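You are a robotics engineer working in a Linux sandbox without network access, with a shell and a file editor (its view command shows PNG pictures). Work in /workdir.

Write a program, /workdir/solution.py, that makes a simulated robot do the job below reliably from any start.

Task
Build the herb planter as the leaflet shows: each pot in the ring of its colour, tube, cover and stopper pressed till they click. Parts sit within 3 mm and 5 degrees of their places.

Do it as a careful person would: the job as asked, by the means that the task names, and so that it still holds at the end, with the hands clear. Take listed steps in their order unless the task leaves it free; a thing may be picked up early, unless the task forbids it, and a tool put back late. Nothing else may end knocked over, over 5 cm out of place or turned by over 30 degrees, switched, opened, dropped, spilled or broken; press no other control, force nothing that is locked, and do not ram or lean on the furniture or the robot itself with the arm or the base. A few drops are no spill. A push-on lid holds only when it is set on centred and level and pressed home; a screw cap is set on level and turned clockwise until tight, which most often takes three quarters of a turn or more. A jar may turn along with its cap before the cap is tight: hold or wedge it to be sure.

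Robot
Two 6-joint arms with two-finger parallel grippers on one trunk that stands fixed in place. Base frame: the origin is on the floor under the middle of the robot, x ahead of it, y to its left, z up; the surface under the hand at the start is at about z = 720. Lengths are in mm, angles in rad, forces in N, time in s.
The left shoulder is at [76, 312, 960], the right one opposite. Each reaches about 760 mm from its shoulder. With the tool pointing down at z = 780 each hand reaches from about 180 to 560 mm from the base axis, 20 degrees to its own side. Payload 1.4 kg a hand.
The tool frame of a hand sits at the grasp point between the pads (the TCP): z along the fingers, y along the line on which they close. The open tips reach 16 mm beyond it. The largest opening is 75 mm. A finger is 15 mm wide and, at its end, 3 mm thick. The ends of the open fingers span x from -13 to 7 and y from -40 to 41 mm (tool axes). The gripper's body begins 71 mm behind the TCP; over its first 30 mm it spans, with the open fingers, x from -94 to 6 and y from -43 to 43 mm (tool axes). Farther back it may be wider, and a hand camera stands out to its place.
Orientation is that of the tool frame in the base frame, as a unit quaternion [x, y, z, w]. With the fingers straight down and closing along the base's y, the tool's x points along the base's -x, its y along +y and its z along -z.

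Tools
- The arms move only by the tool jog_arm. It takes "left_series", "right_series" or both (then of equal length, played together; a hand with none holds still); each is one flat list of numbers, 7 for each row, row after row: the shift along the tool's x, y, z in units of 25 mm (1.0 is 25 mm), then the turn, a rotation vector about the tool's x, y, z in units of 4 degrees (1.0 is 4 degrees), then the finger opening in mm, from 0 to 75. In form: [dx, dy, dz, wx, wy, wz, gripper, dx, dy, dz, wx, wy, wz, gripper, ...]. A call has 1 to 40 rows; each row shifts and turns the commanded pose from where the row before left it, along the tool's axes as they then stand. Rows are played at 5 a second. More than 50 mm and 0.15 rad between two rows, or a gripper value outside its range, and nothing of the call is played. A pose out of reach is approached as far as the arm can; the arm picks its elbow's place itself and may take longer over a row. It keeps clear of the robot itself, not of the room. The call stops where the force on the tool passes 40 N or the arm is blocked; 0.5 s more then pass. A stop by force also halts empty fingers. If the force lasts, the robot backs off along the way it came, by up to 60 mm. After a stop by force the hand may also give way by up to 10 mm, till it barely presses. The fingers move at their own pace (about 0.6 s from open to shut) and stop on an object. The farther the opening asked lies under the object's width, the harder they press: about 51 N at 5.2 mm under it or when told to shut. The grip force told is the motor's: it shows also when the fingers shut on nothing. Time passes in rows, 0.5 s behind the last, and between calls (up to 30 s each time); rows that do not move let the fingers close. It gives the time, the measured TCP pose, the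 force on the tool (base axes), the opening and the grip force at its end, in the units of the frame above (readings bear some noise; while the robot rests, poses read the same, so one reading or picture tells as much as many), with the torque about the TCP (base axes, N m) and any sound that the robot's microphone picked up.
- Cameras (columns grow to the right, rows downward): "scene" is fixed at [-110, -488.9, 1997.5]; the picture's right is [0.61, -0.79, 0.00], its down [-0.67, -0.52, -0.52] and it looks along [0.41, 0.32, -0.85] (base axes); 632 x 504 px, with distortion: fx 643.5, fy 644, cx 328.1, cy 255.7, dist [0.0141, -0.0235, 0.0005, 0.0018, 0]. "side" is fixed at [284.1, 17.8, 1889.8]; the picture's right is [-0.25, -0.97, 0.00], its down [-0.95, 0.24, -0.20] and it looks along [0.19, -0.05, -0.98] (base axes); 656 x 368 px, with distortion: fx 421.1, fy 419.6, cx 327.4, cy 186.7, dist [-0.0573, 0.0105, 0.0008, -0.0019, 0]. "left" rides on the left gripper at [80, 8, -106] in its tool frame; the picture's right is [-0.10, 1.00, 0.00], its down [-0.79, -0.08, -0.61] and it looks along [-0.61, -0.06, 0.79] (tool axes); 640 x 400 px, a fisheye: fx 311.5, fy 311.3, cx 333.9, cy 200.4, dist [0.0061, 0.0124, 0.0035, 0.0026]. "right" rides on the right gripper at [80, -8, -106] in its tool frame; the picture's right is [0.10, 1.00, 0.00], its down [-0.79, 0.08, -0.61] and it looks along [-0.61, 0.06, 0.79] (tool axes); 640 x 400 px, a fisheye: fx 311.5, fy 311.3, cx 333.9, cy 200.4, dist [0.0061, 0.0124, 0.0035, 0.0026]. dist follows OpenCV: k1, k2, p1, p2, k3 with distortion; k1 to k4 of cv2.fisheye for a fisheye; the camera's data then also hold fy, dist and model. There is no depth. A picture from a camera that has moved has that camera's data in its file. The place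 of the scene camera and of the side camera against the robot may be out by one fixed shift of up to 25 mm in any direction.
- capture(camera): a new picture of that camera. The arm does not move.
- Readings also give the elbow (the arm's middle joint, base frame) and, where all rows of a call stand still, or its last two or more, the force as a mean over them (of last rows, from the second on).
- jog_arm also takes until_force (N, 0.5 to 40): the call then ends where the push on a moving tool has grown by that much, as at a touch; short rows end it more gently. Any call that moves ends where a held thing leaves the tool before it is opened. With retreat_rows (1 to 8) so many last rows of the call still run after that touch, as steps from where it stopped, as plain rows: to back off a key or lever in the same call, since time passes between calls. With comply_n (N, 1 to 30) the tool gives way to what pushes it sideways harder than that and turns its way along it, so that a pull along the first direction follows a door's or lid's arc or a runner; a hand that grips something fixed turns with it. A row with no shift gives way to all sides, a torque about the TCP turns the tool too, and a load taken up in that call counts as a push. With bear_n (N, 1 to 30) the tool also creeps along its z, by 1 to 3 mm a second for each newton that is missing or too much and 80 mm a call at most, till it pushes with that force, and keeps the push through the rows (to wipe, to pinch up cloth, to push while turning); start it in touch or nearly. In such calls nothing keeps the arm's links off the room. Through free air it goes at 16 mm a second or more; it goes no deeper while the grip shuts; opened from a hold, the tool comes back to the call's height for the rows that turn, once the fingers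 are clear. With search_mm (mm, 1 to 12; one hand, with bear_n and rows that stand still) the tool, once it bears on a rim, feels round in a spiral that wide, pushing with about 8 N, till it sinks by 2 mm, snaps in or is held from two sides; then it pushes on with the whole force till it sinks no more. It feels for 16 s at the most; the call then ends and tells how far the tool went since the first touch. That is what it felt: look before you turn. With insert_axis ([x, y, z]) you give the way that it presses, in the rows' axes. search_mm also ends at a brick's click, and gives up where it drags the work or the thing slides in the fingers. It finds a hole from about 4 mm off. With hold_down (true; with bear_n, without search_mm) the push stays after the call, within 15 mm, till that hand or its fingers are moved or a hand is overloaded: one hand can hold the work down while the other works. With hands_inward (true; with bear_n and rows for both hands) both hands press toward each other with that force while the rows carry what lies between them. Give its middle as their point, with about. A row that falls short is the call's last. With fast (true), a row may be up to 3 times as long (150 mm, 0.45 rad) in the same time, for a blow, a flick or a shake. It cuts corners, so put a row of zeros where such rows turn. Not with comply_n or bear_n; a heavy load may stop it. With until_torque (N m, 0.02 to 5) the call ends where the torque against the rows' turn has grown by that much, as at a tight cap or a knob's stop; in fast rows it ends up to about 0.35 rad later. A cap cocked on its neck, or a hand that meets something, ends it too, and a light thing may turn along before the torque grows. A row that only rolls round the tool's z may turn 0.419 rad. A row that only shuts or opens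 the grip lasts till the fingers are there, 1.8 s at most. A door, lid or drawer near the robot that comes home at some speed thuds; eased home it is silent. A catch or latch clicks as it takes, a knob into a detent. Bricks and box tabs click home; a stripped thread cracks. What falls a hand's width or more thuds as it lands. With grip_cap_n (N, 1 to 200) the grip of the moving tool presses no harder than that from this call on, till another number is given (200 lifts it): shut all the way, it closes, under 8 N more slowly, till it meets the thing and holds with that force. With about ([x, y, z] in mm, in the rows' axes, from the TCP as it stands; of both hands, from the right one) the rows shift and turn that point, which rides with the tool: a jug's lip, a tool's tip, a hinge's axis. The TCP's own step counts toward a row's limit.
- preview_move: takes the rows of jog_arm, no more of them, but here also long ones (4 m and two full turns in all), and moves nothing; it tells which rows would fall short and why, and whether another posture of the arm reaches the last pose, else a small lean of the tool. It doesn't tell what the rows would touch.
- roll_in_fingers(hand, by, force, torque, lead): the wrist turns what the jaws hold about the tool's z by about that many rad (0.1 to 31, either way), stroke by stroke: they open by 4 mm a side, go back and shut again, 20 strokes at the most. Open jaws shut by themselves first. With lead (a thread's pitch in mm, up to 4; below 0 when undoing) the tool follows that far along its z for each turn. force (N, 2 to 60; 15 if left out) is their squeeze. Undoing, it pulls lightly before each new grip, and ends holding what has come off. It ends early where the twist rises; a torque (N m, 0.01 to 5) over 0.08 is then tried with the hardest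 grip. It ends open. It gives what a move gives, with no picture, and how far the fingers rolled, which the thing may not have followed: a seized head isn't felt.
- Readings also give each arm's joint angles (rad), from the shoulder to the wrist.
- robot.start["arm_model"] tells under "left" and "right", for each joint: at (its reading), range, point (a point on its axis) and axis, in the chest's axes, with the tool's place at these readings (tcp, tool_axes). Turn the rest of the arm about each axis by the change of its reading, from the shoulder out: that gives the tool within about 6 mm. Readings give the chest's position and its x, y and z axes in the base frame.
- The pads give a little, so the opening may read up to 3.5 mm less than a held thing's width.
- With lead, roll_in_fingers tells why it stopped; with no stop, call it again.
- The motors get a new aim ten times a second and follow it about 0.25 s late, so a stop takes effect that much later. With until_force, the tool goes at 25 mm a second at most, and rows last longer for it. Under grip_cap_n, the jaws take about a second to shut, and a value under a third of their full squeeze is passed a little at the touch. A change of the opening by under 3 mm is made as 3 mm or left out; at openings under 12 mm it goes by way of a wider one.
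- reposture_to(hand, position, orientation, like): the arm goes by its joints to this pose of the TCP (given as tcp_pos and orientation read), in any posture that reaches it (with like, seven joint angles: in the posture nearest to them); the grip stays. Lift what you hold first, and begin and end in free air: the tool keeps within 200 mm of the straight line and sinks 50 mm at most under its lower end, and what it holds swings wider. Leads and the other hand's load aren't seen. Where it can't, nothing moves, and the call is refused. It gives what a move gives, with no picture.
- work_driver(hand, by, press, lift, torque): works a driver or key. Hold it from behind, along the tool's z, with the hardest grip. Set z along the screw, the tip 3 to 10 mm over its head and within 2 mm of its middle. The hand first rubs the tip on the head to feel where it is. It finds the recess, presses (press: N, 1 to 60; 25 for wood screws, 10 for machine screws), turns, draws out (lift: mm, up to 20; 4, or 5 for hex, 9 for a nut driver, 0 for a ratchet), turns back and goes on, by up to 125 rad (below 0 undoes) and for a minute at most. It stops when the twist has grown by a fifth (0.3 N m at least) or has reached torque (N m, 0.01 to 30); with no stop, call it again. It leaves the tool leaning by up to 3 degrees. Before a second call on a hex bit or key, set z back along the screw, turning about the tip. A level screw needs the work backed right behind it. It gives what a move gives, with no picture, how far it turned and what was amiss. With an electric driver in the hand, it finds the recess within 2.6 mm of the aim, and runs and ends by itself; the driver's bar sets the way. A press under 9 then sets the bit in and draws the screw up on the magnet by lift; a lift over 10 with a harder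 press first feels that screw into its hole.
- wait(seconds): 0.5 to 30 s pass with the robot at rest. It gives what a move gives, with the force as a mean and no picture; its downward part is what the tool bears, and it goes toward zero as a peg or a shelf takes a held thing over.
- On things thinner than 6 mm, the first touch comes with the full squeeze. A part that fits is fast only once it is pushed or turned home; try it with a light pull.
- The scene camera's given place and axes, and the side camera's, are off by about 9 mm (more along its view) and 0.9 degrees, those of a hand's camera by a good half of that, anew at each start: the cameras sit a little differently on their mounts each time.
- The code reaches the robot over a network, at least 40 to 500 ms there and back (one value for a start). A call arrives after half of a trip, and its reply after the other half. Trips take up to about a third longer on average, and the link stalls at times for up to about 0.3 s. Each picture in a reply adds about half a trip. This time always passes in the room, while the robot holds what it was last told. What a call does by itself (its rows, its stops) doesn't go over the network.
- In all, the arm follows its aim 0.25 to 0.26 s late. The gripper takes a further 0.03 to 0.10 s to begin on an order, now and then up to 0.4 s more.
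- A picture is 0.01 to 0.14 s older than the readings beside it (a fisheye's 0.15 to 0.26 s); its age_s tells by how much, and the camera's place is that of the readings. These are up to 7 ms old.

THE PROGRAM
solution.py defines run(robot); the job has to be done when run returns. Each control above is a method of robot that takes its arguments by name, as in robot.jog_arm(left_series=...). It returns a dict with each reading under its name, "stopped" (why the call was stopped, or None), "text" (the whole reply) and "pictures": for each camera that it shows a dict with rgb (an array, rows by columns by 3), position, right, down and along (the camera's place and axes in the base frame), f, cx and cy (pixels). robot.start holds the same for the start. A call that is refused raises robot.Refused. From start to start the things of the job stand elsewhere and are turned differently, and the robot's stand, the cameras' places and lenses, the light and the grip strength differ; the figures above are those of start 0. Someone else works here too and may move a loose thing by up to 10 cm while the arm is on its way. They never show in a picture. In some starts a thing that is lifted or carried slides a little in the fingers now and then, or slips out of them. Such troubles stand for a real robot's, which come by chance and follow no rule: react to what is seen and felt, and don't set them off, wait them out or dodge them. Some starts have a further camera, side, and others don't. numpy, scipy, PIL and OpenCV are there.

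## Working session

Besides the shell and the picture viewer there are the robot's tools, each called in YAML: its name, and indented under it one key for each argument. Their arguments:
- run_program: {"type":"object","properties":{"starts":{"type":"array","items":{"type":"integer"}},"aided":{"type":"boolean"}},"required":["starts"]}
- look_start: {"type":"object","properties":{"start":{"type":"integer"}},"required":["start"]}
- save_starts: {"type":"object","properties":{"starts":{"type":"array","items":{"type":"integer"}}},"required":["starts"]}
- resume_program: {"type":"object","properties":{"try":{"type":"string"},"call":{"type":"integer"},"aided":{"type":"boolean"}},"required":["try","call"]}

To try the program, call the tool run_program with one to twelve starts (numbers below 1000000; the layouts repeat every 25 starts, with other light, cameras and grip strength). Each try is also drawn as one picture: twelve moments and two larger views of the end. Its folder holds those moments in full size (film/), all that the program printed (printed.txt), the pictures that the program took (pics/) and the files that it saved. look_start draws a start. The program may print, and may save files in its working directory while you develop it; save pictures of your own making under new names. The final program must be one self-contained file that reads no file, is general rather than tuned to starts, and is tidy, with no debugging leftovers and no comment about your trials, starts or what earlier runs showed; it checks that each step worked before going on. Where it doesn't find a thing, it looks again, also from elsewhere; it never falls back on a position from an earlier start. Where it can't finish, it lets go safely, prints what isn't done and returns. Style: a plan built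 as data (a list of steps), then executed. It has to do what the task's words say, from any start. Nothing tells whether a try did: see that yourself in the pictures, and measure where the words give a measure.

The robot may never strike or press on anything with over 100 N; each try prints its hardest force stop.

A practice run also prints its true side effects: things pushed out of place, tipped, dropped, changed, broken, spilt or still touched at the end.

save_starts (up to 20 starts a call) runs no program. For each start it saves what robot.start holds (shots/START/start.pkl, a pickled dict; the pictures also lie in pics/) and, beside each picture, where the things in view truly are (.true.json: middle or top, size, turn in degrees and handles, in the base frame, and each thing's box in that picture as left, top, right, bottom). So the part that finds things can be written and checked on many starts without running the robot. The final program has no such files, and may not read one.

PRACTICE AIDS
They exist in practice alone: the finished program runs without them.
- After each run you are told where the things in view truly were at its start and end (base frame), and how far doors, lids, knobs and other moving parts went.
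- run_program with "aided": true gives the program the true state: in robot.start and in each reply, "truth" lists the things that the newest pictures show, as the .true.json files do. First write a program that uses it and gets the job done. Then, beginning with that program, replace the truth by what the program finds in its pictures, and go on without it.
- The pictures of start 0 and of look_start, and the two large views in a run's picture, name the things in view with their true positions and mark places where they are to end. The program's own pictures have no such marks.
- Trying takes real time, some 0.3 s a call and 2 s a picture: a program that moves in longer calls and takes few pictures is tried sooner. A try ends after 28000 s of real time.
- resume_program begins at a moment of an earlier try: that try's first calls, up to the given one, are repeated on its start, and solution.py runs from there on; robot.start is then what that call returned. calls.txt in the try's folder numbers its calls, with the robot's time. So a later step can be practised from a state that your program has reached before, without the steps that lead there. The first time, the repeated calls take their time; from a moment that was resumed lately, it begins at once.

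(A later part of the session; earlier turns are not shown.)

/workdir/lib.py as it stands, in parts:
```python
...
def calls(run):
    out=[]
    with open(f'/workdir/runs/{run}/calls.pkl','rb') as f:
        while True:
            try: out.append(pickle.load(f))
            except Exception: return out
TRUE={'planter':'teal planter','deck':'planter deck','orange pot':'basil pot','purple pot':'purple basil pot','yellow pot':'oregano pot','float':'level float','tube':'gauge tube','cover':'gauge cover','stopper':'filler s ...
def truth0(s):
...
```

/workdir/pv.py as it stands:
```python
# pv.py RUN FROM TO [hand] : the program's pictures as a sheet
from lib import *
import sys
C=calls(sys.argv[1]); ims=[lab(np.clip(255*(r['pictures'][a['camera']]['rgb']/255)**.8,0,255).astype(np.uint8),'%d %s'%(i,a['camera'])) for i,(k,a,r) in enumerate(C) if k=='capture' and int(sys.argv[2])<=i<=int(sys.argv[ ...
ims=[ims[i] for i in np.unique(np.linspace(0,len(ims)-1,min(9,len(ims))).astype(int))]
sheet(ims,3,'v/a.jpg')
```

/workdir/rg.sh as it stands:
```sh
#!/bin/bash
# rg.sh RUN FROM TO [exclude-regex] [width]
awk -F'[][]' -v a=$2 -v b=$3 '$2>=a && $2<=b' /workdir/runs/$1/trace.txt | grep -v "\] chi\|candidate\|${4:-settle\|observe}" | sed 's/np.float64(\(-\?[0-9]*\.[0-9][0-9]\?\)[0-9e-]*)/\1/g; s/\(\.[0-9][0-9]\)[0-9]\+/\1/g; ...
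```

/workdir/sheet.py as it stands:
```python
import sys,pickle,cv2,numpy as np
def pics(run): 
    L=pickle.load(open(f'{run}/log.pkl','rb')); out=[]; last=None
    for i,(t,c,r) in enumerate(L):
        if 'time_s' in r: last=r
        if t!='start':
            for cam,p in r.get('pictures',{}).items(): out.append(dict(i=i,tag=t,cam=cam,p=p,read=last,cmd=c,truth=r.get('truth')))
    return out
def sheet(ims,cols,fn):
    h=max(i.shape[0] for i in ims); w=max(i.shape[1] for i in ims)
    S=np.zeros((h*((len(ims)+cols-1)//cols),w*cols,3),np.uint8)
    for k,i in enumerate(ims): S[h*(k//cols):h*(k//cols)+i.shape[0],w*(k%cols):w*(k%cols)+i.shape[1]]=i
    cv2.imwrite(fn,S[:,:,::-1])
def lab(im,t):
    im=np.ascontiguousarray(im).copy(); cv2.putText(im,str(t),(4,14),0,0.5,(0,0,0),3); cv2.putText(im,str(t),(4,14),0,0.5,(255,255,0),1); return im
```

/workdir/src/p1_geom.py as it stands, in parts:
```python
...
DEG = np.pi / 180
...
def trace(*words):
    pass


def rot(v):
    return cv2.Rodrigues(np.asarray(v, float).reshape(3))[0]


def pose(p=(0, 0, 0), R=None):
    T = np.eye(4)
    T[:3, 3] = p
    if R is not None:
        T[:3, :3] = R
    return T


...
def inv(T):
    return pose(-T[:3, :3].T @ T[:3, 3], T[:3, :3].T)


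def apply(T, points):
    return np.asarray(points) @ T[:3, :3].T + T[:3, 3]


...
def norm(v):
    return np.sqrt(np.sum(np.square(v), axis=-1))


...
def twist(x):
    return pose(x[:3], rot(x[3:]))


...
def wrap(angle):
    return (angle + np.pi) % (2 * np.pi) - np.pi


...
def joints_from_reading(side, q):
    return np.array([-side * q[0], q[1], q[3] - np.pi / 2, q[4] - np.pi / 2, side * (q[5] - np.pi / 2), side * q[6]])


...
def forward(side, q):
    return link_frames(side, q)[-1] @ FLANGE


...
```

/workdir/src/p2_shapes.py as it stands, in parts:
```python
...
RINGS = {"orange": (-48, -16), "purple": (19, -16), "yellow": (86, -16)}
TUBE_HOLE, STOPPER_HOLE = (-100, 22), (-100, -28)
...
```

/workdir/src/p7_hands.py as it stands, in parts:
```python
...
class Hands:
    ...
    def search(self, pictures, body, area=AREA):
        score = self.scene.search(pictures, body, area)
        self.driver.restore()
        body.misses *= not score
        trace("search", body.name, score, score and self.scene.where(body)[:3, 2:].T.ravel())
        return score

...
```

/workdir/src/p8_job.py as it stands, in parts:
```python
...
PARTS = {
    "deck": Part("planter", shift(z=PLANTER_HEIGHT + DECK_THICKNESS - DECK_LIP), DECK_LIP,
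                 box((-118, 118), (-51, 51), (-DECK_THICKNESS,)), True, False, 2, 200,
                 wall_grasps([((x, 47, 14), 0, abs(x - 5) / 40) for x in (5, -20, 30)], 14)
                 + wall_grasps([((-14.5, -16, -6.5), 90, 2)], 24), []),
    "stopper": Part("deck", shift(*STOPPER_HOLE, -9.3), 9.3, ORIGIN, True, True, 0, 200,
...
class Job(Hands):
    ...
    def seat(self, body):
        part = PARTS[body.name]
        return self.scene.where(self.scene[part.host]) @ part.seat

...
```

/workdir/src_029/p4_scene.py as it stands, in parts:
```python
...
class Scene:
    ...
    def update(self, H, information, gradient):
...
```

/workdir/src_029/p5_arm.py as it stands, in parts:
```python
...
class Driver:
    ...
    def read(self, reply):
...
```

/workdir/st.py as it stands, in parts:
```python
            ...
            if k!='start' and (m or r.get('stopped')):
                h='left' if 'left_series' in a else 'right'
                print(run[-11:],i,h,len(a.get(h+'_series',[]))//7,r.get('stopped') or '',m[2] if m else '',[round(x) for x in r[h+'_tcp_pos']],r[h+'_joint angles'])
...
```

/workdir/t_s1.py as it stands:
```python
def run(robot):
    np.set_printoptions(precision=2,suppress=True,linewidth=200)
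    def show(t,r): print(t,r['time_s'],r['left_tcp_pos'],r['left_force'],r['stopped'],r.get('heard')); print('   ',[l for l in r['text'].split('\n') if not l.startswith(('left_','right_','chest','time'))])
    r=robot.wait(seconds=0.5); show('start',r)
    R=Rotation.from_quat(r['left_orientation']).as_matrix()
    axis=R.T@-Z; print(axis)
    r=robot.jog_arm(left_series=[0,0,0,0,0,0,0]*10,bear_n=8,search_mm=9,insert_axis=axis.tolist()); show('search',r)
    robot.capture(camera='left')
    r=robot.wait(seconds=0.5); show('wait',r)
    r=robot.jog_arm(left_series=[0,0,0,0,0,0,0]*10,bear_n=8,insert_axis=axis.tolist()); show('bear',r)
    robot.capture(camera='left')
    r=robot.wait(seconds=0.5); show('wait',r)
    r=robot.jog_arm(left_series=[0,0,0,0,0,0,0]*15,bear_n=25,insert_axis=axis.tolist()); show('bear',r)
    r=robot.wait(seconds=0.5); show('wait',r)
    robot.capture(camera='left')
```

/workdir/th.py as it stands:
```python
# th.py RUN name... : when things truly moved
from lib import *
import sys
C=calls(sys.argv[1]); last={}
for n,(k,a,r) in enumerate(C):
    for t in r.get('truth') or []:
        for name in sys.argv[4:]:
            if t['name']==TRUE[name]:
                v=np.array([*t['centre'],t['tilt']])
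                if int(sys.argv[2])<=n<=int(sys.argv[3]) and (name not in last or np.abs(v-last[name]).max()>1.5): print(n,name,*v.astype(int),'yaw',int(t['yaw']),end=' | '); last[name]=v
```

```bash
cd /workdir && export OMP_NUM_THREADS=1; bash rg.sh 030_start5 688 716 "zzz" 200; python th.py 030_start5 688 720 "purple pot" deck; echo; sed -n '700,716p' runs/030_start5/calls.txt | cut -c1-250; python pv.py 030_start5 692 716
```

```text
[688] observe left {'deck': 0.93, 'orange pot': 0.86, 'purple pot': 0.88, 'yellow pot': 0.89, 'cover': 0.86, 'tube': 0.86, 'stopper': 0.9}
[688] released orange pot [0.14 1.56 0.28] T:orange pot [376.0, 60.0, 800.0] y152 t0 T:deck [390.0, 11.0, 803.0] y-92 t0
[688] DONE set the orange pot in its ring
[691] observe left {'purple pot': 0.92, 'deck': 0.72, 'orange pot': 0.94, 'yellow pot': 0.94, 'cover': 0.72, 'tube': 0.72, 'stopper': 1.0}
[695] observe left {'purple pot': 0.95, 'deck': 0.92, 'orange pot': 0.79, 'yellow pot': 0.92, 'cover': 0.84, 'tube': 0.84, 'stopper': 0.93}
[695] fetch purple pot left 1.60 18 [ -0.49 -0.86 -0.13 -0.87 0.49 -0. 0.06 0.11 -0.99 303.83 215.11 796.37]
[699] observe left {'purple pot': 0.88, 'deck': 0.77, 'orange pot': 0.96, 'yellow pot': 0.88, 'cover': 0.77, 'tube': 0.77, 'stopper': 0.91}
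[703] observe left {'purple pot': 0.88, 'deck': 0.75, 'yellow pot': 0.98, 'cover': 0.75, 'tube': 0.75, 'stopper': 0.89}
[706] settle left [-0.38 0.11 0.23 -0.74 -0.35 0.91] [ 1.03 -3.34 -0.99]
[708] settle left [-0.26 -0.29 0.34 -0.17 -0.07 0.4 ] [-1.03 -1.24 0.31]
[709] observe left {'purple pot': 0.92, 'deck': 0.94, 'cover': 0.94, 'tube': 0.94, 'stopper': 0.9}
[709] take miss purple pot [ 1.6 0.93 -0.23] 0 room 20.0
[710] gripped 52.5 33.6
[713] observe left {'purple pot': 0.9, 'deck': 0.69, 'orange pot': 0.92, 'cover': 0.69, 'tube': 0.69, 'stopper': 0.89}
[713] in hand purple pot 0.90 [-1.97 0.14 0.54 0. -0. 0. ]
[714] heard/stopped thud, thud, thud, thud stopped in row 6 (left hand): the held thing left the tool; the commanded pose is now the measured one
[715] TROUBLE set the purple pot in its ring the left arm was stopped on its way 
688 deck 390 11 803 0 yaw -92 | 688 purple pot 309 219 777 0 yaw 119 | 711 purple pot 309 219 828 0 yaw 119 | 714 purple pot -773 206 42 110 yaw -5 | 715 purple pot -915 384 27 79 yaw -65 | 716 purple pot -759 542 27 79 yaw 28 | 717 purple pot -638 384 27 79 yaw 85 | 718 purple pot -646 354 27 79 yaw 126 | 
700 1031.8 s jog_arm
701 1033.2 s wait
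702 1034.5 s wait
703 1034.6 s capture
704 1036.2 s jog_arm
705 1037.8 s jog_arm
706 1039.1 s wait
707 1040.8 s jog_arm
708 1042.1 s wait
709 1042.3 s capture
710 1045.4 s jog_arm
711 1047.5 s jog_arm
712 1048.8 s wait
713 1049.0 s capture
714 1052.2 s jog_arm
715 1053.1 s reposture_to
716 1054.3 s wait
```

View /workdir/v/a.jpg

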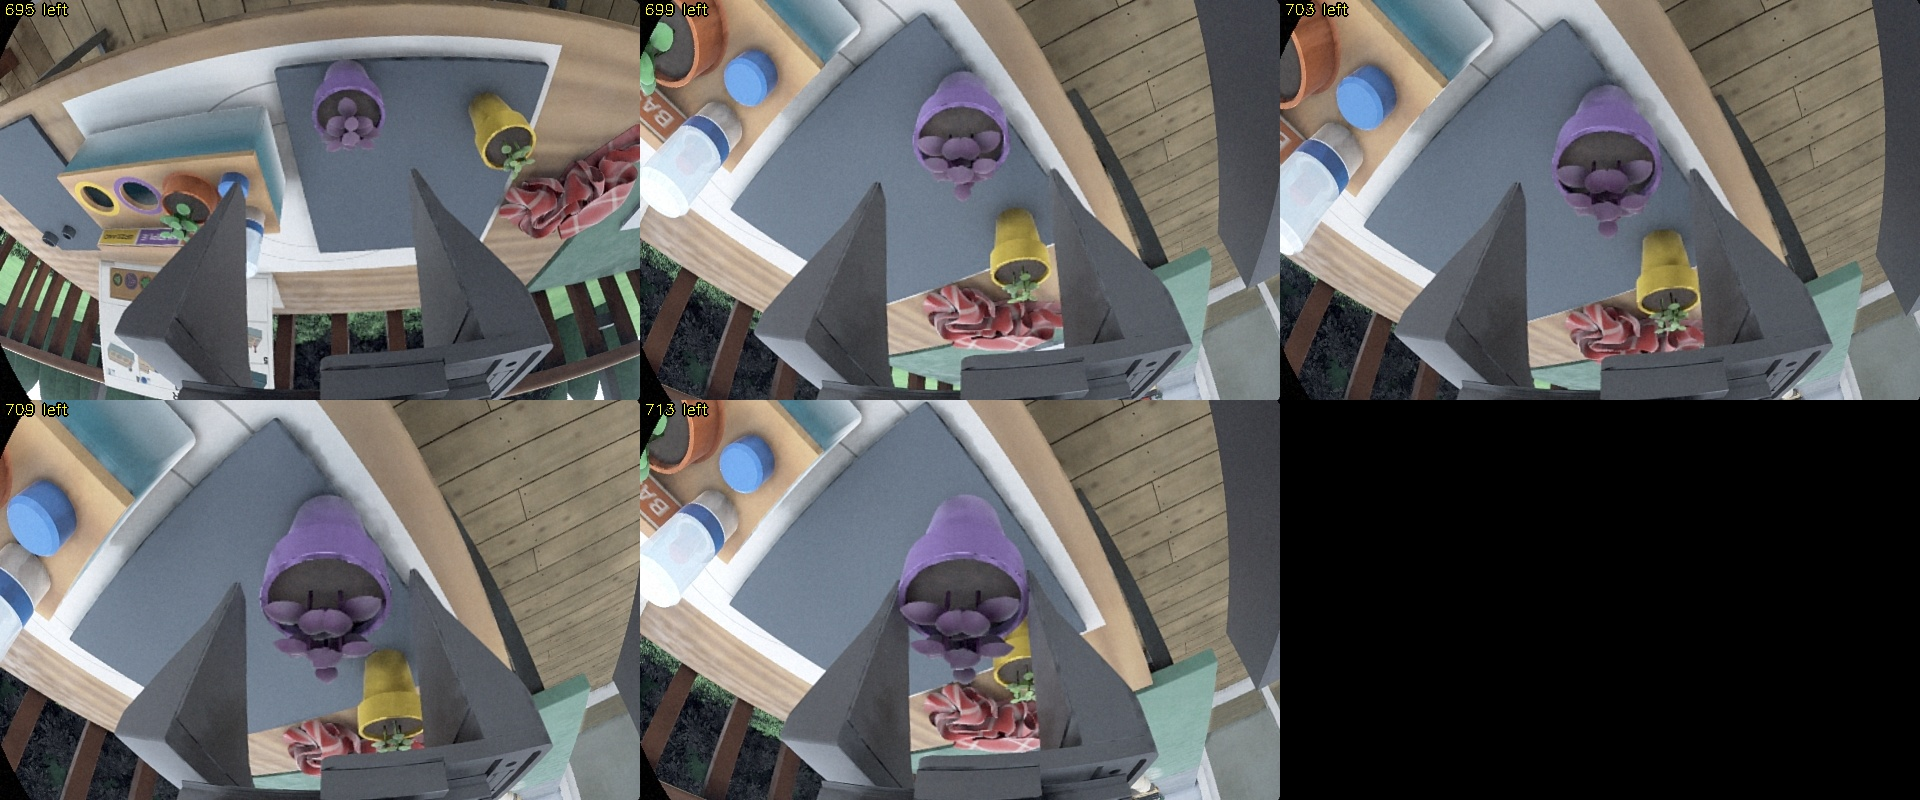

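```bash
cd /workdir && export OMP_NUM_THREADS=1; python - <<'E'
from lib import *
C=calls('030_start5')
for n in (710,711,712,714,715,716):
    k,a,r=C[n]
    print(n,k,{x:y for x,y in a.items() if 'series' not in x}, r['left_tcp_pos'],r['left_orientation'],r['left_force'],r['left_gripper_width'],r['left_grip_force'],r['time_s'])
    if n==714:
        rows=np.reshape(a['left_series'],(-1,7)); print(rows); print(r['text'][:1500])
        q=joints_from_reading(1,C[712][2]['left_joint angles']); T=forward(1,q)
        for row in rows:
            T=T@twist(row[:6]*np.repeat([25,4*DEG],3)); print(T[:3,3],T[:3,2],T[:3,0])
    for t in r.get('truth') or []:
        if 'purple' in t['name']: print('   ',t['centre'],t['tilt'])
E
ls runs/030_start5/film; cat runs/030_start5/printed.txt | tail -5 | cut -c1-300
```

```text
710 jog_arm {'grip_cap_n': 35} [311.3, 219.1, 796.5] [-0.522, 0.849, 0.04, 0.072] [-0.4, 0.2, 4.2] 52.5 33.6 1045.4
    [309.0, 219.0, 777.0] 0
711 jog_arm {} [310.9, 218.7, 849.3] [-0.521, 0.849, 0.037, 0.075] [1.0, 0.2, -1.9] 52.5 34.0 1047.5
    [309.0, 219.0, 828.0] 0
712 wait {'seconds': 0.6} [310.4, 218.8, 849.5] [-0.521, 0.85, 0.037, 0.074] [0.0, 0.4, -1.9] 52.5 33.4 1048.8
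    [308.0, 219.0, 829.0] 0
714 jog_arm {} [299.1, 199.3, 931.3] [-0.404, 0.911, 0.022, 0.079] [-2.1, 0.9, -1.0] 12.6 0.0 1052.2
[[-0.01  0.54 -0.81 -0.03  0.01  0.02  0.  ]
 [ 0.02  0.61 -0.76 -0.03  0.01  0.02  0.  ]
 [ 0.04  0.67 -0.71 -0.03  0.01  0.02  0.  ]
 [ 0.22 -0.82 -0.47  0.21  0.15  1.92  0.  ]
 [ 0.18 -0.84 -0.41  0.22  0.13  1.92  0.  ]
 [ 0.14 -0.86 -0.35  0.22  0.12  1.92  0.  ]
 [ 0.09 -0.87 -0.29  0.23  0.1   1.92  0.  ]
 [ 0.05 -0.88 -0.23  0.23  0.09  1.92  0.  ]
 [ 0.   -0.88 -0.16  0.24  0.07  1.92  0.  ]
 [-0.04 -0.88 -0.1   0.24  0.06  1.92  0.  ]
 [-0.09 -0.88 -0.04  0.24  0.04  1.92  0.  ]
 [-0.13 -0.87  0.02  0.25  0.02  1.92  0.  ]
 [-0.17 -0.86  0.08  0.25  0.01  1.92  0.  ]
 [-0.2  -0.84  0.14  0.25 -0.01  1.93  0.  ]
 [-0.24 -0.83  0.19  0.25 -0.02  1.93  0.  ]
 [-0.07  0.03  1.04 -0.07  0.01 -0.03  0.  ]
 [ 0.02  0.05  1.04 -0.07  0.01 -0.03  0.  ]
 [ 0.1   0.07  1.03 -0.07  0.01 -0.03  0.  ]]
time_s: 1052.2
left_tcp_pos: [299.1, 199.3, 931.3]
left_orientation: [-0.404, 0.911, 0.022, 0.079]
left_force: [-2.1, 0.9, -1.0]
left_torque: [0.02, -0.02, 0.03]
left_gripper_width: 12.6
left_grip_force: 0.0
left_joint angles: [0.335, -0.045, 0.0, 2.046, 1.056, 1.712, 1.162]
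left_elbow: [66.9, 297.0, 1224.1]
right_tcp_pos: [266.9, -422.1, 965.4]
right_orientation: [0.185, 0.982, -0.009, 0.03]
right_force: [-0.2, -0.3, -0.4]
right_torque: [-0.02, -0.04, 0.02]
right_gripper_width: 46.2
right_grip_force: 0.1
right_joint angles: [-0.511, -0.012, 0.0, 1.887, 1.204, 1.567, -0.14]
right_elbow: [75.0, -307.9, 1223.8]
left joints allow a turn about the tool's z of: [3.491, -0.873]
chest position: [-0.1, 0.0, 959.8]
chest axes: [[1.0, 0.0, 0.0], [0.0, 1.0, 0.0], [0.0, 0.0, 1.0]]
heard: thud, thud, thud, thud
stopped in row 6 (left hand): the held thing left the tool; the commanded pose is now the measured one
[296.79 222.07 869.53] [ 0.09  0.14 -0.99] [-0.45 -0.88 -0.16]
[281.45 225.93 888.09] [ 0.08  0.14 -0.99] [-0.45 -0.88 -0.16]
[264.71 230.18 905.2 ] [ 0.08  0.14 -0.99] [-0.45 -0.88 -0.16]
[279.47 214.29 916.09] [ 0.09  0.13 -0.99] [-0.56 -0.81 -0.15]
[293.27 197.34 925.59] [ 0.09  0.11 -0.99] [-0.67 -0.73 -0.14]
[305.98 179.4  933.68] [ 0.1   0.09 -0.99] [-0.76 -0.63 -0.14]
[317.46 160.55 940.34] [ 0.1   0.08 -0.99] [-0.84 -0.53 -0.13]
[327.59 140.89 945.58] [ 0.11  0.06 -0.99] [-0.9  -0.41 -0.12]
[336.25 120.53 949.4 ] [ 0.11  0.04 -0.99] [-0.95 -0.28 -0.11]
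[343.35  99.59 951.82] [ 0.11  0.02 -0.99] [-0.98 -0.15 -0.11]
[348.77  78.2  952.86] [ 0.11  0.01 -0.99] [-0.99 -0.02 -0.11]
[352.44  56.52 952.56] [ 0.1  -0.01 -0.99] [-0.99  0.12 -0.1 ]
[354.29  34.69 950.96] [ 0.1  -0.03 -0.99] [-0.96  0.25 -0.1 ]
[354.26  12.89 948.11] [ 0.09 -0.04 -0.99] [-0.92  0.37 -0.1 ]
[352.31  -8.72 944.07] [ 0.09 -0.06 -0.99] [-0.86  0.5  -0.11]
[356.48 -10.43 918.35] [ 0.09 -0.06 -0.99] [-0.86  0.49 -0.11]
[359.09 -10.53 892.51] [ 0.09 -0.05 -0.99] [-0.86  0.49 -0.11]
[360.13  -9.03 866.75] [ 0.09 -0.05 -0.99] [-0.87  0.49 -0.1 ]
    [-773.0, 206.0, 42.0] 110
715 reposture_to {'hand': 'left', 'position': [299.1, 199.3, 931.3], 'orientation': [-0.404, 0.911, 0.022, 0.079], 'like': [0.335, -0.045, 0.0, 2.046, 1.056, 1.712, 1.162]} [299.3, 199.8, 931.4] [-0.404, 0.911, 0.023, 0.08] [0.1, -0.3, -0.8] 0.0 1.2 1053.1
    [-915.0, 384.0, 27.0] 79
716 wait {'seconds': 0.6} [299.3, 199.8, 931.4] [-0.404, 0.911, 0.023, 0.08] [-0.5, 0.5, 0.0] 0.0 0.6 1054.3
    [-759.0, 542.0, 27.0] 79
00_0s.png
01_47s.png
02_125s.png
03_203s.png
04_318s.png
05_490s.png
06_784s.png
07_970s.png
08_1196s.png
09_1475s.png
10_1821s.png
11_2214s.png
set the purple pot in its ring: the purple pot is not to be seen
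set the purple pot in its ring: the purple pot is not to be seen
set the purple pot in its ring: the purple pot is not to be seen
set the purple pot in its ring: the purple pot is not to be seen
Not done: set the purple pot in its ring; set the yellow pot in its ring; check that the deck still lies flat; check that the pots still sit
```

```bash
cd /workdir && export OMP_NUM_THREADS=1; cat > slip.py <<'E'
# slip.py RUN...: every 'left the tool' or thud, with the true motion of the things
from lib import *
import sys,re
for run in sys.argv[1:]:
    C=calls(run); last={}; 
    for n,(k,a,r) in enumerate(C):
        ev='left the tool' in str(r.get('stopped')) or 'thud' in str(r.get('heard'))
        if ev:
            h='left' if 'left_series' in a else 'right'
            prev=next(c[2] for c in C[n-1::-1] if 'time_s' in c[2])
            after={}
            for c in C[n:n+14]:
                for t in c[2].get('truth') or []: after[t['name']]=t
            mv=[(nm,last[nm]['centre'],t['centre'],t['tilt']) for nm,t in after.items() if nm in last and norm(np.subtract(t['centre'],last[nm]['centre']))>15]
            print(run,n,k,h,len(a.get(h+'_series',[]))//7,re.findall(r'row \d+',str(r.get('stopped'))),r.get('heard'),'w',prev[h+'_gripper_width'],r[h+'_gripper_width'],'F',prev[h+'_grip_force'],np.array(prev[h+'_tcp_pos']).astype(int),np.array(r[h+'_tcp_pos']).astype(int),*['%s %s>%s t%d'%(nm.split()[-2][:6]+nm.split()[-1][:4],np.array(p).astype(int),np.array(q).astype(int),t) for nm,p,q,t in mv])
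        for t in r.get('truth') or []: last[t['name']]=t
E
R=$(grep -l "left the tool\|thud" runs/02[2-9]_*/trace.txt runs/030*/trace.txt | cut -d/ -f2); echo $R | wc -w; timeout 550 python slip.py $R | sed 's/  */ /g' | cut -c1-260
```

```text
10
022_start0 612 jog_arm left 7 ['row 7'] None w 53.2 0.0 F 34.1 [577 200 793] [575 200 840]
025_start10 250 jog_arm right 5 [] thud, thud w 33.5 33.5 F 0.0 [ 503 -413 758] [ 505 -414 757] gaugecove [ 200 -252 598]>[ 385 -397 17] t90
025_start23 548 jog_arm right 7 ['row 7'] None w 31.7 0.0 F 57.9 [ 575 -246 758] [ 574 -246 806] gaugecove [ 568 -245 747]>[ 588 -253 746] t89
027_start1 111 jog_arm right 7 ['row 7'] None w 12.7 0.0 F 52.3 [ 419 -267 768] [ 418 -269 818]
027_start1 139 jog_arm right 7 ['row 7'] None w 12.4 0.0 F 52.7 [ 418 -248 766] [ 416 -249 815]
027_start9 673 jog_arm left 7 ['row 7'] None w 53.0 41.3 F 32.2 [499 143 797] [495 145 845] basilpot [504 144 777]>[446 138 757] t79
028_start18 257 jog_arm right 6 ['row 6'] None w 24.8 0.0 F 50.5 [ 408 -411 753] [ 408 -411 804]
028_start18 768 jog_arm left 18 ['row 6'] None w 52.5 0.0 F 33.7 [398 368 834] [474 218 893] oreganpot [401 371 816]>[510 271 757] t79
029_start14 598 jog_arm left 7 ['row 7'] None w 52.5 22.7 F 33.3 [467 199 799] [465 198 848]
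029_start22 590 jog_arm left 7 ['row 7'] None w 53.0 35.5 F 31.3 [506 255 796] [502 254 839]
029_start22 594 jog_arm left 5 ['row 3'] None w 35.1 29.2 F 31.4 [501 254 839] [497 253 862]
030_start13 748 wait right 0 [] thud, thud w 52.6 52.6 F 35.0 [365 -26 848] [365 -25 848] basilpot [212 32 747]>[ 238 -310 27] t79 basilpot [366 -22 828]>[367 -21 807] t0
030_start5 107 jog_arm right 7 ['row 7'] None w 12.6 0.0 F 57.1 [ 413 -285 771] [ 411 -287 821]
030_start5 714 jog_arm left 18 ['row 6'] thud, thud, thud, thud w 52.5 12.6 F 33.4 [310 218 849] [299 199 931] basilpot [308 219 829]>[-646 354 27] t79
```

```bash
cd /workdir && export OMP_NUM_THREADS=1; bash rg.sh 030_start13 725 760 "zzz" 200; python th.py 030_start13 700 770 "purple pot" "orange pot" deck planter; echo; python pv.py 030_start13 728 752
```

```text
[725] gripped 52.6 34.7
[732] observe right {'purple pot': 0.84, 'deck': 0.9, 'orange pot': 0.86, 'yellow pot': 0.99, 'cover': 0.56, 'tube': 0.56, 'stopper': 1.0}
[732] in hand purple pot 0.83 [-1.45 0.36 3.71 0.01 0.02 0. ]
[736] observe right {'deck': 0.83, 'purple pot': 0.88, 'orange pot': 0, 'cover': 0}
[736] in hand purple pot 0.88 [-1.52 0.41 4.52 0.01 0.02 0. ]
[736] lookers 1
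[739] observe right {'deck': 0.92, 'purple pot': 0.86, 'orange pot': 0.59, 'cover': 0}
[739] in hand purple pot 0.86 [-1.55 0.42 4.61 0.01 0.02 -0. ]
[741] settle right [ 0.01 -0.51 0.44 -0.41 0.41 -0.12] [-0.92 1.36 0.39]
[743] settle right [ 0.01 -0.68 0.44 -0.41 0.35 -0.41] [-0.72 1.27 0.24]
[746] observe right {'deck': None, 'purple pot': 0.89, 'orange pot': 0.82, 'cover': 0}
[746] in hand purple pot 0.89 [-1.52 0.49 5.23 0.01 0.01 0. ]
[746] peck purple pot 0 bias 0.0 [-1.32 1.99 -3.09] [ 0.67 3.01 -4.12] 0.4 [1.0, 0.3, 0.5]
[748] heard/stopped thud, thud None
[749] observe right {'deck': None, 'purple pot': 0.96, 'orange pot': 0.77, 'cover': 0}
[749] in hand purple pot 0.96 [-2.89 0.21 4.7 0.01 0.04 -0. ]
[749] further [ 3.76 -10.56 1.61] [-0.1, -0.9, 0.6]
[751] home purple pot 0 [ 4.96 17.41 0.32] [-0.4, -0.1, -0.1]
[753] home purple pot 0 [ 5.54 12.08 0.57] [1.4, -0.1, 7.2]
[755] home purple pot 0 [ 5.06 11.51 0.45] [0.3, -0.7, 9.1]
[757] home purple pot 6 [ 4.63 10.33 0.39] [0.6, -1.0, 15.7]
[759] home purple pot 12 [4.71 9.77 0.61] [-0.8, -1.7, 21.1]
700 planter 380 -4 755 0 yaw -91 | 700 deck 381 -5 803 0 yaw -91 | 700 orange pot 365 44 800 0 yaw -1 | 700 purple pot 643 234 782 81 yaw -81 | 703 purple pot 492 38 902 51 yaw -126 | 704 purple pot 492 36 907 51 yaw -125 | 718 purple pot 490 35 908 51 yaw -125 | 727 purple pot 490 35 906 50 yaw -125 | 731 purple pot 490 35 904 50 yaw -125 | 733 purple pot 362 -23 864 1 yaw -118 | 734 purple pot 365 -21 863 0 yaw -118 | 737 purple pot 365 -24 857 1 yaw -118 | 740 purple pot 367 -27 855 1 yaw -118 | 744 purple pot 368 -25 834 1 yaw -117 | 746 deck 376 -2 819 11 yaw -86 | 746 orange pot 345 27 876 27 yaw 53 | 746 purple pot 363 -24 833 2 yaw -117 | 747 deck 381 -1 811 0 yaw -86 | 747 orange pot 212 32 747 79 yaw 176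 | 747 purple pot 366 -22 828 1 yaw -117 | 748 orange pot 333 -201 31 93 yaw -124 | 749 orange pot 366 -264 31 80 yaw -177 | 750 orange pot 239 -309 27 79 yaw -139 | 750 purple pot 367 -22 812 0 yaw -118 | 752 purple pot 367 -21 807 0 yaw -118 | 
```

View /workdir/v/a.jpg

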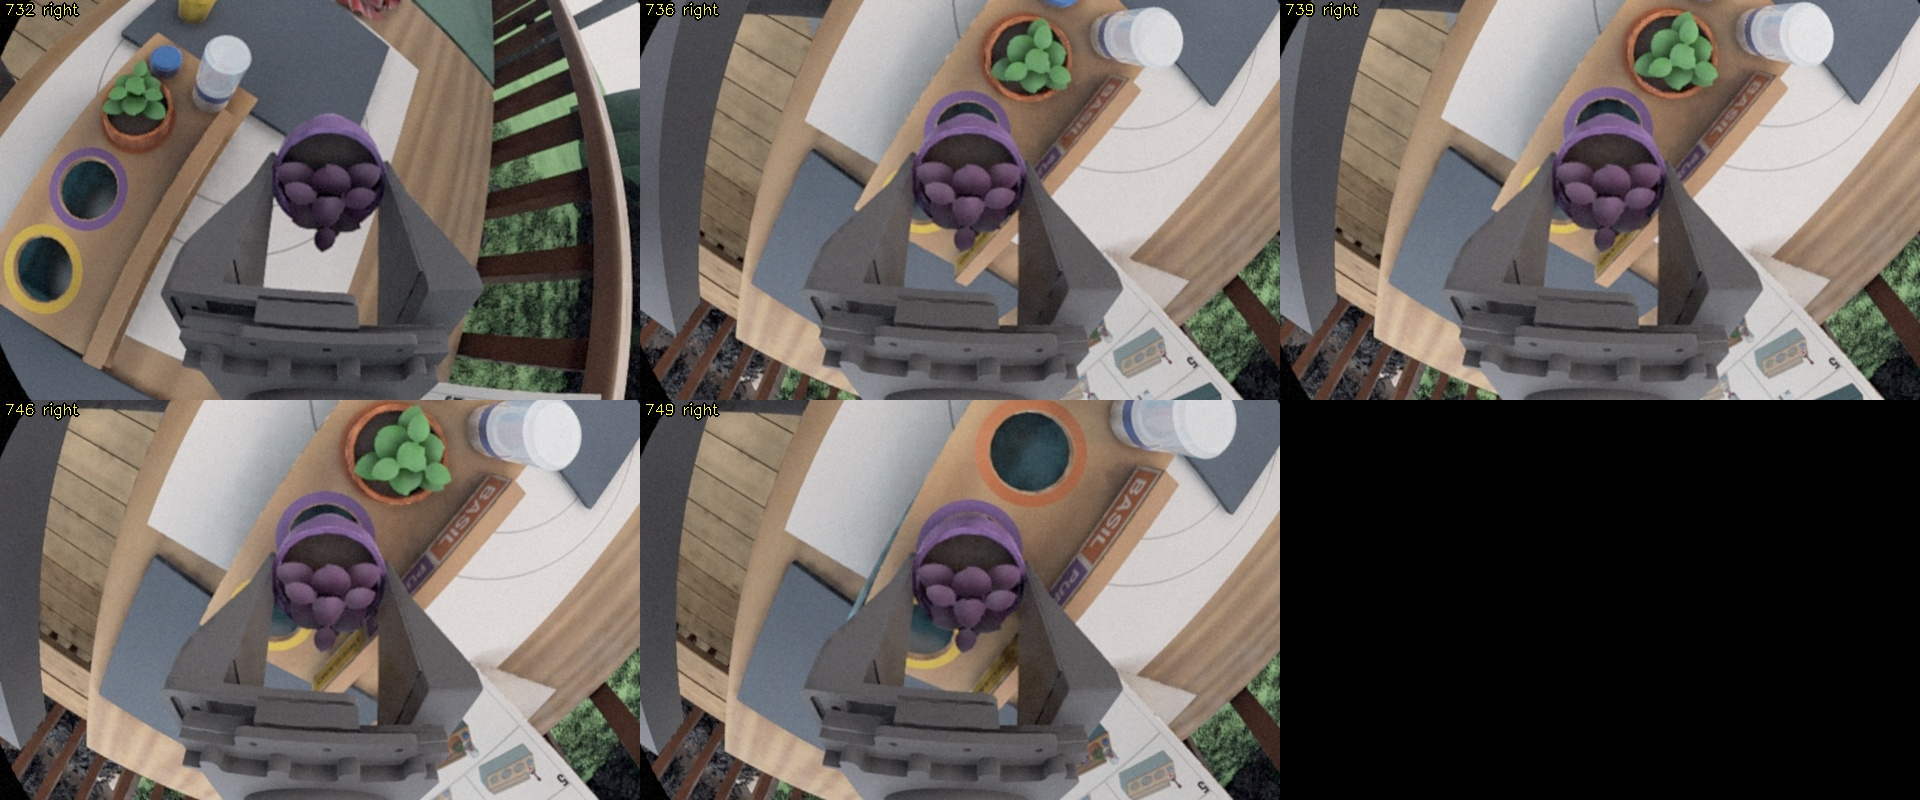

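```bash
cd /workdir && export OMP_NUM_THREADS=1; cat jolt.py; cat > jolt2.py <<'E'
# jolt2.py RUN...: sudden deck motions after it is laid, with what was held and where relative to its seat
from lib import *
import sys,re
for run in sys.argv[1:]:
    tr=open(f'runs/{run}/trace.txt').read()
    m=re.search(r'\[(\d+)\] DONE lay the deck',tr)
    if not m: continue
    n0=int(m.group(1)); C=calls(run); last={}; ev=0
    for n,(k,a,r) in enumerate(C):
        T={t['name']:t for t in r.get('truth') or []}
        d=T.get('planter deck'); p=last.get('planter deck')
        if d and p and n>n0 and (d['centre'][2]-p['centre'][2]>=2 or d['tilt']-p['tilt']>=2) and n>ev+12:
            ev=n
            D=pose(p['centre'],rot(Z*p['yaw']*DEG)); out=[]
            for nm,part in PARTS.items():
                t=last.get(TRUE[nm])
                if t and nm!='deck' and norm(np.subtract(t['centre'],p['centre'])[:2])<130:
                    xy=np.array(TUBE_HOLE) if part.host=='tube' else part.seat[:2,3]
                    rel=apply(inv(D),t['centre'])
                    out.append('%s %s z%d t%d'%(nm[:6],(rel[:2]-xy).round(0),t['centre'][2],t['tilt']))
            line=[l for l in tr.split('\n') if l.startswith('[') and int(l[1:l.index(']')])<n and ('peck' in l or 'home' in l or 'further' in l or 'DONE' in l or 'fetch' in l)][-1]
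            print(run,n,k,C[n-1][0],p['centre'],p['tilt'],'>',d['centre'],d['tilt'],'|',*out[-9:],'|',line[:90])
        last.update(T)
E
ls -d runs/02[5-9]_* runs/030_* | cut -d/ -f2 > v/runs.txt; wc -l v/runs.txt; (python jolt2.py $(head -22 v/runs.txt) > v/j0.txt 2>&1 &); timeout 550 python jolt2.py $(tail -n +23 v/runs.txt) > v/j1.txt; cat v/j0.txt v/j1.txt | sed 's/  */ /g; s/\.0//g' | cut -c1-420
```

```text
# jolts of the deck / seated pots after the deck is in
from lib import *
import sys,re
for run in [r for a in sys.argv[1:] for r in sorted(glob.glob('/workdir/runs/'+a+('*' if '_' not in a else '')))]:
    name=run.split('/')[-1]; tr=open(run+'/trace.txt').read()
    done={m[2]:int(m[1]) for m in re.finditer(r'\[(\d+)\] DONE \w+ the (\w+)',tr)}
    if 'deck' not in done: continue
    first=min(int(m[1]) for m in re.finditer(r'\[(\d+)\] DONE lay',tr)); last={}; out=[]; C=calls(name)
    end=done.get('yellow',len(C))
    for n,(k,a,r) in enumerate(C[:end+1]):
        T={t['name']:t for t in r.get('truth') or []}; ev=[]
        for nm in ('deck','orange pot','purple pot'):
            t=T.get(TRUE[nm])
            if not t: continue
            if n>(first if nm=='deck' else done.get(nm.split()[0],1e9)) and nm in last:
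                p=last[nm]; d=np.array(t['centre'])-p['centre']
                if abs(d[2])>1.5 or abs(t['tilt']-p['tilt'])>1.5 or (nm=='deck' and norm(d)>2.5) or (nm!='deck' and abs(wrap((t['yaw']-p['yaw'])*DEG))>8*DEG): ev.append('%s%s t%d y%d'%(nm[:4],d.astype(int),t['tilt'],wrap((t['yaw']-p['yaw'])*DEG)/DEG))
            last[nm]=t
        if ev:
            step=min([(v,kk) for kk,v in done.items() if v>=n],default=(0,'?'))[1]
            h=[T[TRUE[step+' pot']]['centre'][2]] if step+' pot' in TRUE and TRUE[step+' pot'] in T else ''
            out.append('   %d %s %s %s F%s'%(n,step,h,' '.join(ev),r.get(('left' if 'right_series' not in a else 'right')+'_force')))
    print(name); print('\n'.join(out[:7])) if out else 0
41 v/runs.txt
025_start13 318 jog_arm wait [384, -7, 803] 0 > [384, -6, 805] 1 | stoppe [-0. -1.] z800 t0 tube [ 0. -0.] z780 t0 | [317] home tube 18 [ 1.89 -2.29 0.49] [-1.1, -0.3, 21.3]
025_start2 733 jog_arm wait [395, -3, 803] 0 > [394, -4, 807] 3 | stoppe [ 1. -1.] z800 t0 tube [ 0. -1.] z780 t0 float [ 0. -1.] z848 t0 | [732] home float 0 [ 1.28 59.97 0.52] [-0.6, 0.1, 1.7]
Traceback (most recent call last):
 File "/workdir/jolt2.py", line 5, in <module>
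 tr=open(f'runs/{run}/trace.txt').read()
 ~~~~^^^^^^^^^^^^^^^^^^^^^^^^^
FileNotFoundError: [Errno 2] No such file or directory: 'runs/026_start0/trace.txt'
028_start22 378 jog_arm wait [380, -9, 803] 0 > [374, -9, 810] 4 | stoppe [0. 1.] z800 t0 tube [0. 1.] z780 t0 float [-1. 2.] z843 t1 | [377] home float 0 [ 1.69 55.84 0.25] [0.7, 0.1, 1.2]
028_start22 692 jog_arm jog_arm [379, -10, 807] 4 > [373, -16, 839] 6 | stoppe [-0. -1.] z805 t4 tube [-1. -2.] z782 t4 float [-1. -1.] z792 t4 cover [-1. 2.] z840 t4 orange [-0. 0.] z804 t4 purple [-0. 1.] z803 t4 yellow [-0. 1.] z802 t4 | [676] fetch deck right 1.5038607551733898 18 [ -08 -0.81 -0.58 -1. 05 08 -
028_start22 1223 jog_arm jog_arm [414, -307, 776] 12 > [390, -308, 809] 9 | stoppe [2. 1.] z793 t12 tube [-3. 1.] z774 t12 float [0. 2.] z784 t13 cover [10. 1.] z831 t12 orange [1. 1.] z782 t12 purple [-2. -0.] z777 t0 yellow [-1. -1.] z776 t0 | [1189] fetch deck right 1794530428865126 18 [ -0.67 0.44 -0.6 0.56 0.83 -
028_start22 1245 jog_arm wait [374, -5, 812] 5 > [382, -11, 815] 7 | stoppe [-0. -1.] z814 t5 tube [-1. -2.] z791 t5 float [ 0. -0.] z801 t5 cover [1. 3.] z849 t5 orange [2. 0.] z812 t5 purple [ 2. -1.] z808 t5 yellow [ 2. -1.] z805 t5 | [1189] fetch deck right 1794530428865126 18 [ -0.67 0.44 -0.6 0.56 0.83 -
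030_start13 746 capture wait [381, -5, 803] 0 > [376, -2, 819] 11 | stoppe [-1. 0.] z800 t0 tube [-0. 0.] z780 t0 float [-0. 0.] z790 t0 cover [-0. 0.] z838 t0 orange [-1. -1.] z800 t0 purple [1. 3.] z833 t1 | [681] fetch purple pot left 0.30362049781557676 18 [ -0.81 -07 -0.58 -09 1. 
030_start13 949 jog_arm jog_arm [382, 0, 812] 0 > [379, -4, 848] 2 | stoppe [ 1. -0.] z808 t0 tube [ 0. -1.] z788 t0 float [ 0. -1.] z798 t0 cover [ 0. -1.] z846 t0 purple [1. 1.] z807 t0 yellow [1. 2.] z806 t0 | [915] fetch deck right 1.758430440988986 18 [ 0.1 -0.91 -0.41 -0.99 -0.11 0. -0
030_start6 458 jog_arm wait [398, -131, 803] 0 > [393, -131, 810] 4 | stoppe [ 1. -1.] z800 t0 tube [ 0. -1.] z780 t0 float [-1. -1.] z843 t1 | [457] home float 0 [ 0.3 52.93 0.1 ] [-0.2, 1, 1]
030_start6 534 jog_arm jog_arm [393, -131, 810] 4 > [391, -132, 852] 4 | stoppe [ 0. -0.] z805 t4 tube [ 1. -1.] z783 t4 float [ 1. -0.] z793 t4 | [517] fetch deck right 1.7488177219330978 18 [ -06 -0.98 -0.19 -1. 05 0
030_start6 556 jog_arm wait [389, -126, 812] 5 > [394, -127, 814] 7 | stoppe [-1. -1.] z814 t5 tube [-0. -3.] z790 t5 float [-0. -1.] z800 t5 | [517] fetch deck right 1.7488177219330978 18 [ -06 -0.98 -0.19 -1. 05 0
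030_start6 573 jog_arm wait [392, -143, 813] 5 > [399, -132, 815] 7 | stoppe [-0. -2.] z809 t5 tube [ 0. -2.] z785 t5 float [ 0. -1.] z795 t5 | [517] fetch deck right 1.7488177219330978 18 [ -06 -0.98 -0.19 -1. 05 0
```

```bash
cd /workdir && export OMP_NUM_THREADS=1; ls runs/02[5-9]_*/trace.txt runs/030_*/trace.txt | cut -d/ -f2 > v/runs.txt;  python jolt2.py $(grep 027 v/runs.txt) 028_start16 028_start17 | sed 's/  */ /g' | cut -c1-330;  python th.py 028_start16 560 900 deck "orange pot" "purple pot" "yellow pot" | cut -c1-2500
```

```text
028_start16 745 wait jog_arm [364.0, -4.0, 803.0] 0 > [363.0, -4.0, 805.0] 1 | stoppe [-1. -1.] z800 t0 tube [-0. -1.] z780 t0 float [-0. -1.] z790 t1 cover [-0. -1.] z838 t0 orange [0. 0.] z800 t0 purple [ 0. -1.] z799 t0 yellow [1. 2.] z801 t2 | [743] home yellow pot 0 [1.04 7.23 0.68] [0.4, 0.1, 0.9]
560 deck 370 -4 803 0 yaw -91 | 560 orange pot 525 391 778 0 yaw 82 | 560 purple pot 596 332 777 0 yaw 175 | 560 yellow pot 332 289 776 0 yaw 53 | 595 orange pot 525 389 778 0 yaw 81 | 596 orange pot 523 389 821 1 yaw 81 | 599 orange pot 351 42 871 1 yaw -24 | 600 orange pot 354 39 870 0 yaw -25 | 603 orange pot 353 40 857 1 yaw -25 | 606 orange pot 351 41 855 1 yaw -25 | 608 orange pot 353 43 855 1 yaw -25 | 610 orange pot 354 45 835 0 yaw -24 | 613 orange pot 354 44 829 0 yaw -24 | 616 orange pot 356 42 814 0 yaw -24 | 618 orange pot 355 43 801 0 yaw -24 | 658 purple pot 593 332 817 1 yaw 175 | 661 purple pot 346 -16 859 3 yaw 176 | 662 purple pot 351 -21 860 2 yaw 175 | 665 purple pot 350 -21 857 2 yaw 175 | 668 purple pot 351 -23 858 3 yaw 175 | 671 purple pot 350 -23 856 3 yaw 175 | 672 purple pot 350 -21 832 3 yaw 175 | 675 deck 368 -3 803 0 yaw -90 | 675 orange pot 353 43 805 12 yaw 32 | 675 purple pot 351 -22 827 3 yaw 176 |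 676 orange pot 353 44 800 0 yaw 33 | 678 purple pot 351 -21 808 4 yaw 176 | 679 purple pot 351 -21 806 4 yaw 176 | 680 purple pot 351 -21 800 4 yaw 176 | 684 purple pot 352 -23 799 0 yaw 176 | 710 yellow pot 335 289 825 0 yaw 53 | 713 yellow pot 350 -93 866 1 yaw 6 | 714 yellow pot 352 -96 864 1 yaw 6 | 717 yellow pot 356 -92 856 1 yaw 7 | 718 yellow pot 356 -92 854 1 yaw 7 | 721 yellow pot 357 -92 857 0 yaw 6 | 723 yellow pot 353 -90 851 1 yaw 6 | 725 yellow pot 355 -90 829 1 yaw 7 | 728 yellow pot 356 -91 833 1 yaw 7 | 731 yellow pot 358 -95 855 1 yaw 7 | 732 yellow pot 352 -93 854 0 yaw 7 | 734 yellow pot 351 -90 833 1 yaw 7 | 737 yellow pot 354 -90 830 0 yaw 7 | 740 yellow pot 354 -90 816 1 yaw 7 | 742 yellow pot 353 -89 802 1 yaw 7 | 744 deck 364 -4 803 0 yaw -91 | 744 orange pot 349 44 800 0 yaw 33 | 744 purple pot 347 -23 799 0 yaw 117 | 744 yellow pot 348 -91 801 2 yaw 12 | 745 deck 363 -4 805 1 yaw -90 | 745 orange pot 339 39 830 17 yaw 35 | 745 purple pot 346 -26 811 16 yaw 141 | 746 deck 361 -3 803 0 yaw -88 | 746 orange pot 323 32 822 60 yaw 95 | 746 purple pot 346 -23 799 0 yaw 161 | 746 yellow pot 349 -91 798 1 yaw 13 | 
```

```bash
cd /workdir && export OMP_NUM_THREADS=1; cat > jolt3.py <<'E'
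# hops of seated pots (yaw changes), with the state of the held pot before and after
from lib import *
import sys,re
for name in sys.argv[1:]:
    tr=open(f'runs/{name}/trace.txt').read()
    done={}
    for m in re.finditer(r'\[(\d+)\] DONE set the (\w+)',tr): done[m[2]]=int(m[1])
    if 'orange' not in done: continue
    C=calls(name); last={}; dwell=0; tl=None; cnt=0
    for n,(k,a,r) in enumerate(C[:done.get('yellow',len(C))+1]):
        T={t['name']:t for t in r.get('truth') or []}
        cur=next((c for c in RINGS if done.get(c,1e9)>=n),None)
        if n>done['orange'] and cur and TRUE[cur+' pot'] in T and TRUE[cur+' pot'] in last and 'planter deck' in last:
            d=last['planter deck']; D=pose(d['centre'],rot(Z*d['yaw']*DEG)); h0=last[TRUE[cur+' pot']]; h1=T[TRUE[cur+' pot']]
            rel=[apply(inv(D),h['centre'])[:2]-RINGS[cur] for h in (h0,h1)]
            if 'time_s' in r:
                if tl and h1['centre'][2]<840 and norm(rel[1])<8: dwell+=r['time_s']-tl
            ev=[]
            for c in RINGS:
                if done.get(c,1e9)<n and TRUE[c+' pot'] in T and TRUE[c+' pot'] in last:
                    t,p=T[TRUE[c+' pot']],last[TRUE[c+' pot']]
                    dy=wrap((t['yaw']-p['yaw'])*DEG)/DEG
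                    if abs(dy)>4 or abs(t['centre'][2]-p['centre'][2])>1.5 or t['tilt']>2: ev.append('%s dz%d t%d y%d'%(c[:3],t['centre'][2]-p['centre'][2],t['tilt'],dy))
            if ev and cnt<6:
                cnt+=1; print('  ',n,k,cur,'z',h0['centre'][2],h1['centre'][2],'off %.1f %.1f'%tuple(norm(np.array(rel))),'t',h0['tilt'],h1['tilt'],*ev)
        if 'time_s' in r: tl=r['time_s']
        last.update(T)
    print(name,'dwell %d'%dwell,flush=True)
E
(python jolt3.py $(head -20 v/runs.txt) > v/j0.txt 2>&1 &); timeout 550 python jolt3.py $(tail -n +21 v/runs.txt) > v/j1.txt; sleep 5; cat v/j0.txt v/j1.txt | sed 's/\.0 / /g' | cut -c1-200
```

```text
025_start11 dwell 34
025_start13 dwell 42
025_start2 dwell 36
025_start23 dwell 40
025_start3 dwell 39
025_start8 dwell 73
   855 jog_arm yellow z 798 798 off 0.6 0.6 t 0 0 pur dz0 t0 y-8
027_start1 dwell 35
027_start10 dwell 40
027_start12 dwell 46
027_start13 dwell 42
027_start14 dwell 35
027_start4 dwell 35
027_start6 dwell 34
027_start9 dwell 22
   675 jog_arm purple z 832 827 off 3.2 2.8 t 3 3 ora dz5 t12 y57
   676 wait purple z 827 827 off 1 1 t 3 3 ora dz-5 t0 y0
   744 jog_arm yellow z 802 801 off 1 4.5 t 1 2 pur dz0 t0 y-58
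   745 wait yellow z 801 802 off 2 2 t 2 1 ora dz30 t17 y2 pur dz12 t16 y24
   746 jog_arm yellow z 802 798 off 1.4 2.2 t 1 1 ora dz-8 t60 y59 pur dz-12 t0 y20
   747 wait yellow z 798 798 off 1.8 1.8 t 1 1 ora dz0 t60 y0
028_start16 dwell 55
028_start17 dwell 38
028_start18 dwell 37
028_start19 dwell 48
028_start21 dwell 45
   546 jog_arm purple z 777 777 off 213.9 213.9 t 0 0 ora dz0 t3 y0
   547 wait purple z 777 777 off 213.9 213.9 t 0 0 ora dz0 t3 y0
   548 wait purple z 777 777 off 213.9 213.9 t 0 0 ora dz0 t3 y0
   549 capture purple z 777 777 off 213.9 213.9 t 0 0 ora dz0 t3 y0
   550 jog_arm purple z 777 777 off 213.9 213.9 t 0 0 ora dz0 t3 y0
   551 wait purple z 777 777 off 213.9 213.9 t 0 0 ora dz0 t3 y0
028_start22 dwell 42
028_start24 dwell 39
028_start9 dwell 49
029_start11 dwell 34
029_start14 dwell 36
029_start16 dwell 53
029_start18 dwell 35
029_start20 dwell 51
029_start22 dwell 48
029_start8 dwell 40
   746 capture purple z 833 833 off 3.6 1.7 t 1 2 ora dz76 t27 y54
   747 jog_arm purple z 833 828 off 2.5 4.6 t 2 1 ora dz-129 t79 y122
   748 wait purple z 828 828 off 1 0.4 t 1 1 ora dz-716 t93 y59
   749 capture purple z 828 828 off 0.4 0.4 t 1 1 ora dz0 t80 y-53
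   750 jog_arm purple z 828 812 off 0.4 1.1 t 1 0 ora dz-4 t79 y38
   751 wait purple z 812 812 off 1.1 1.1 t 0 0 ora dz0 t79 y0
030_start13 dwell 115
030_start15 dwell 38
030_start2 dwell 34
030_start23 dwell 34
030_start4 dwell 34
030_start5 dwell 0
030_start6 dwell 34
```

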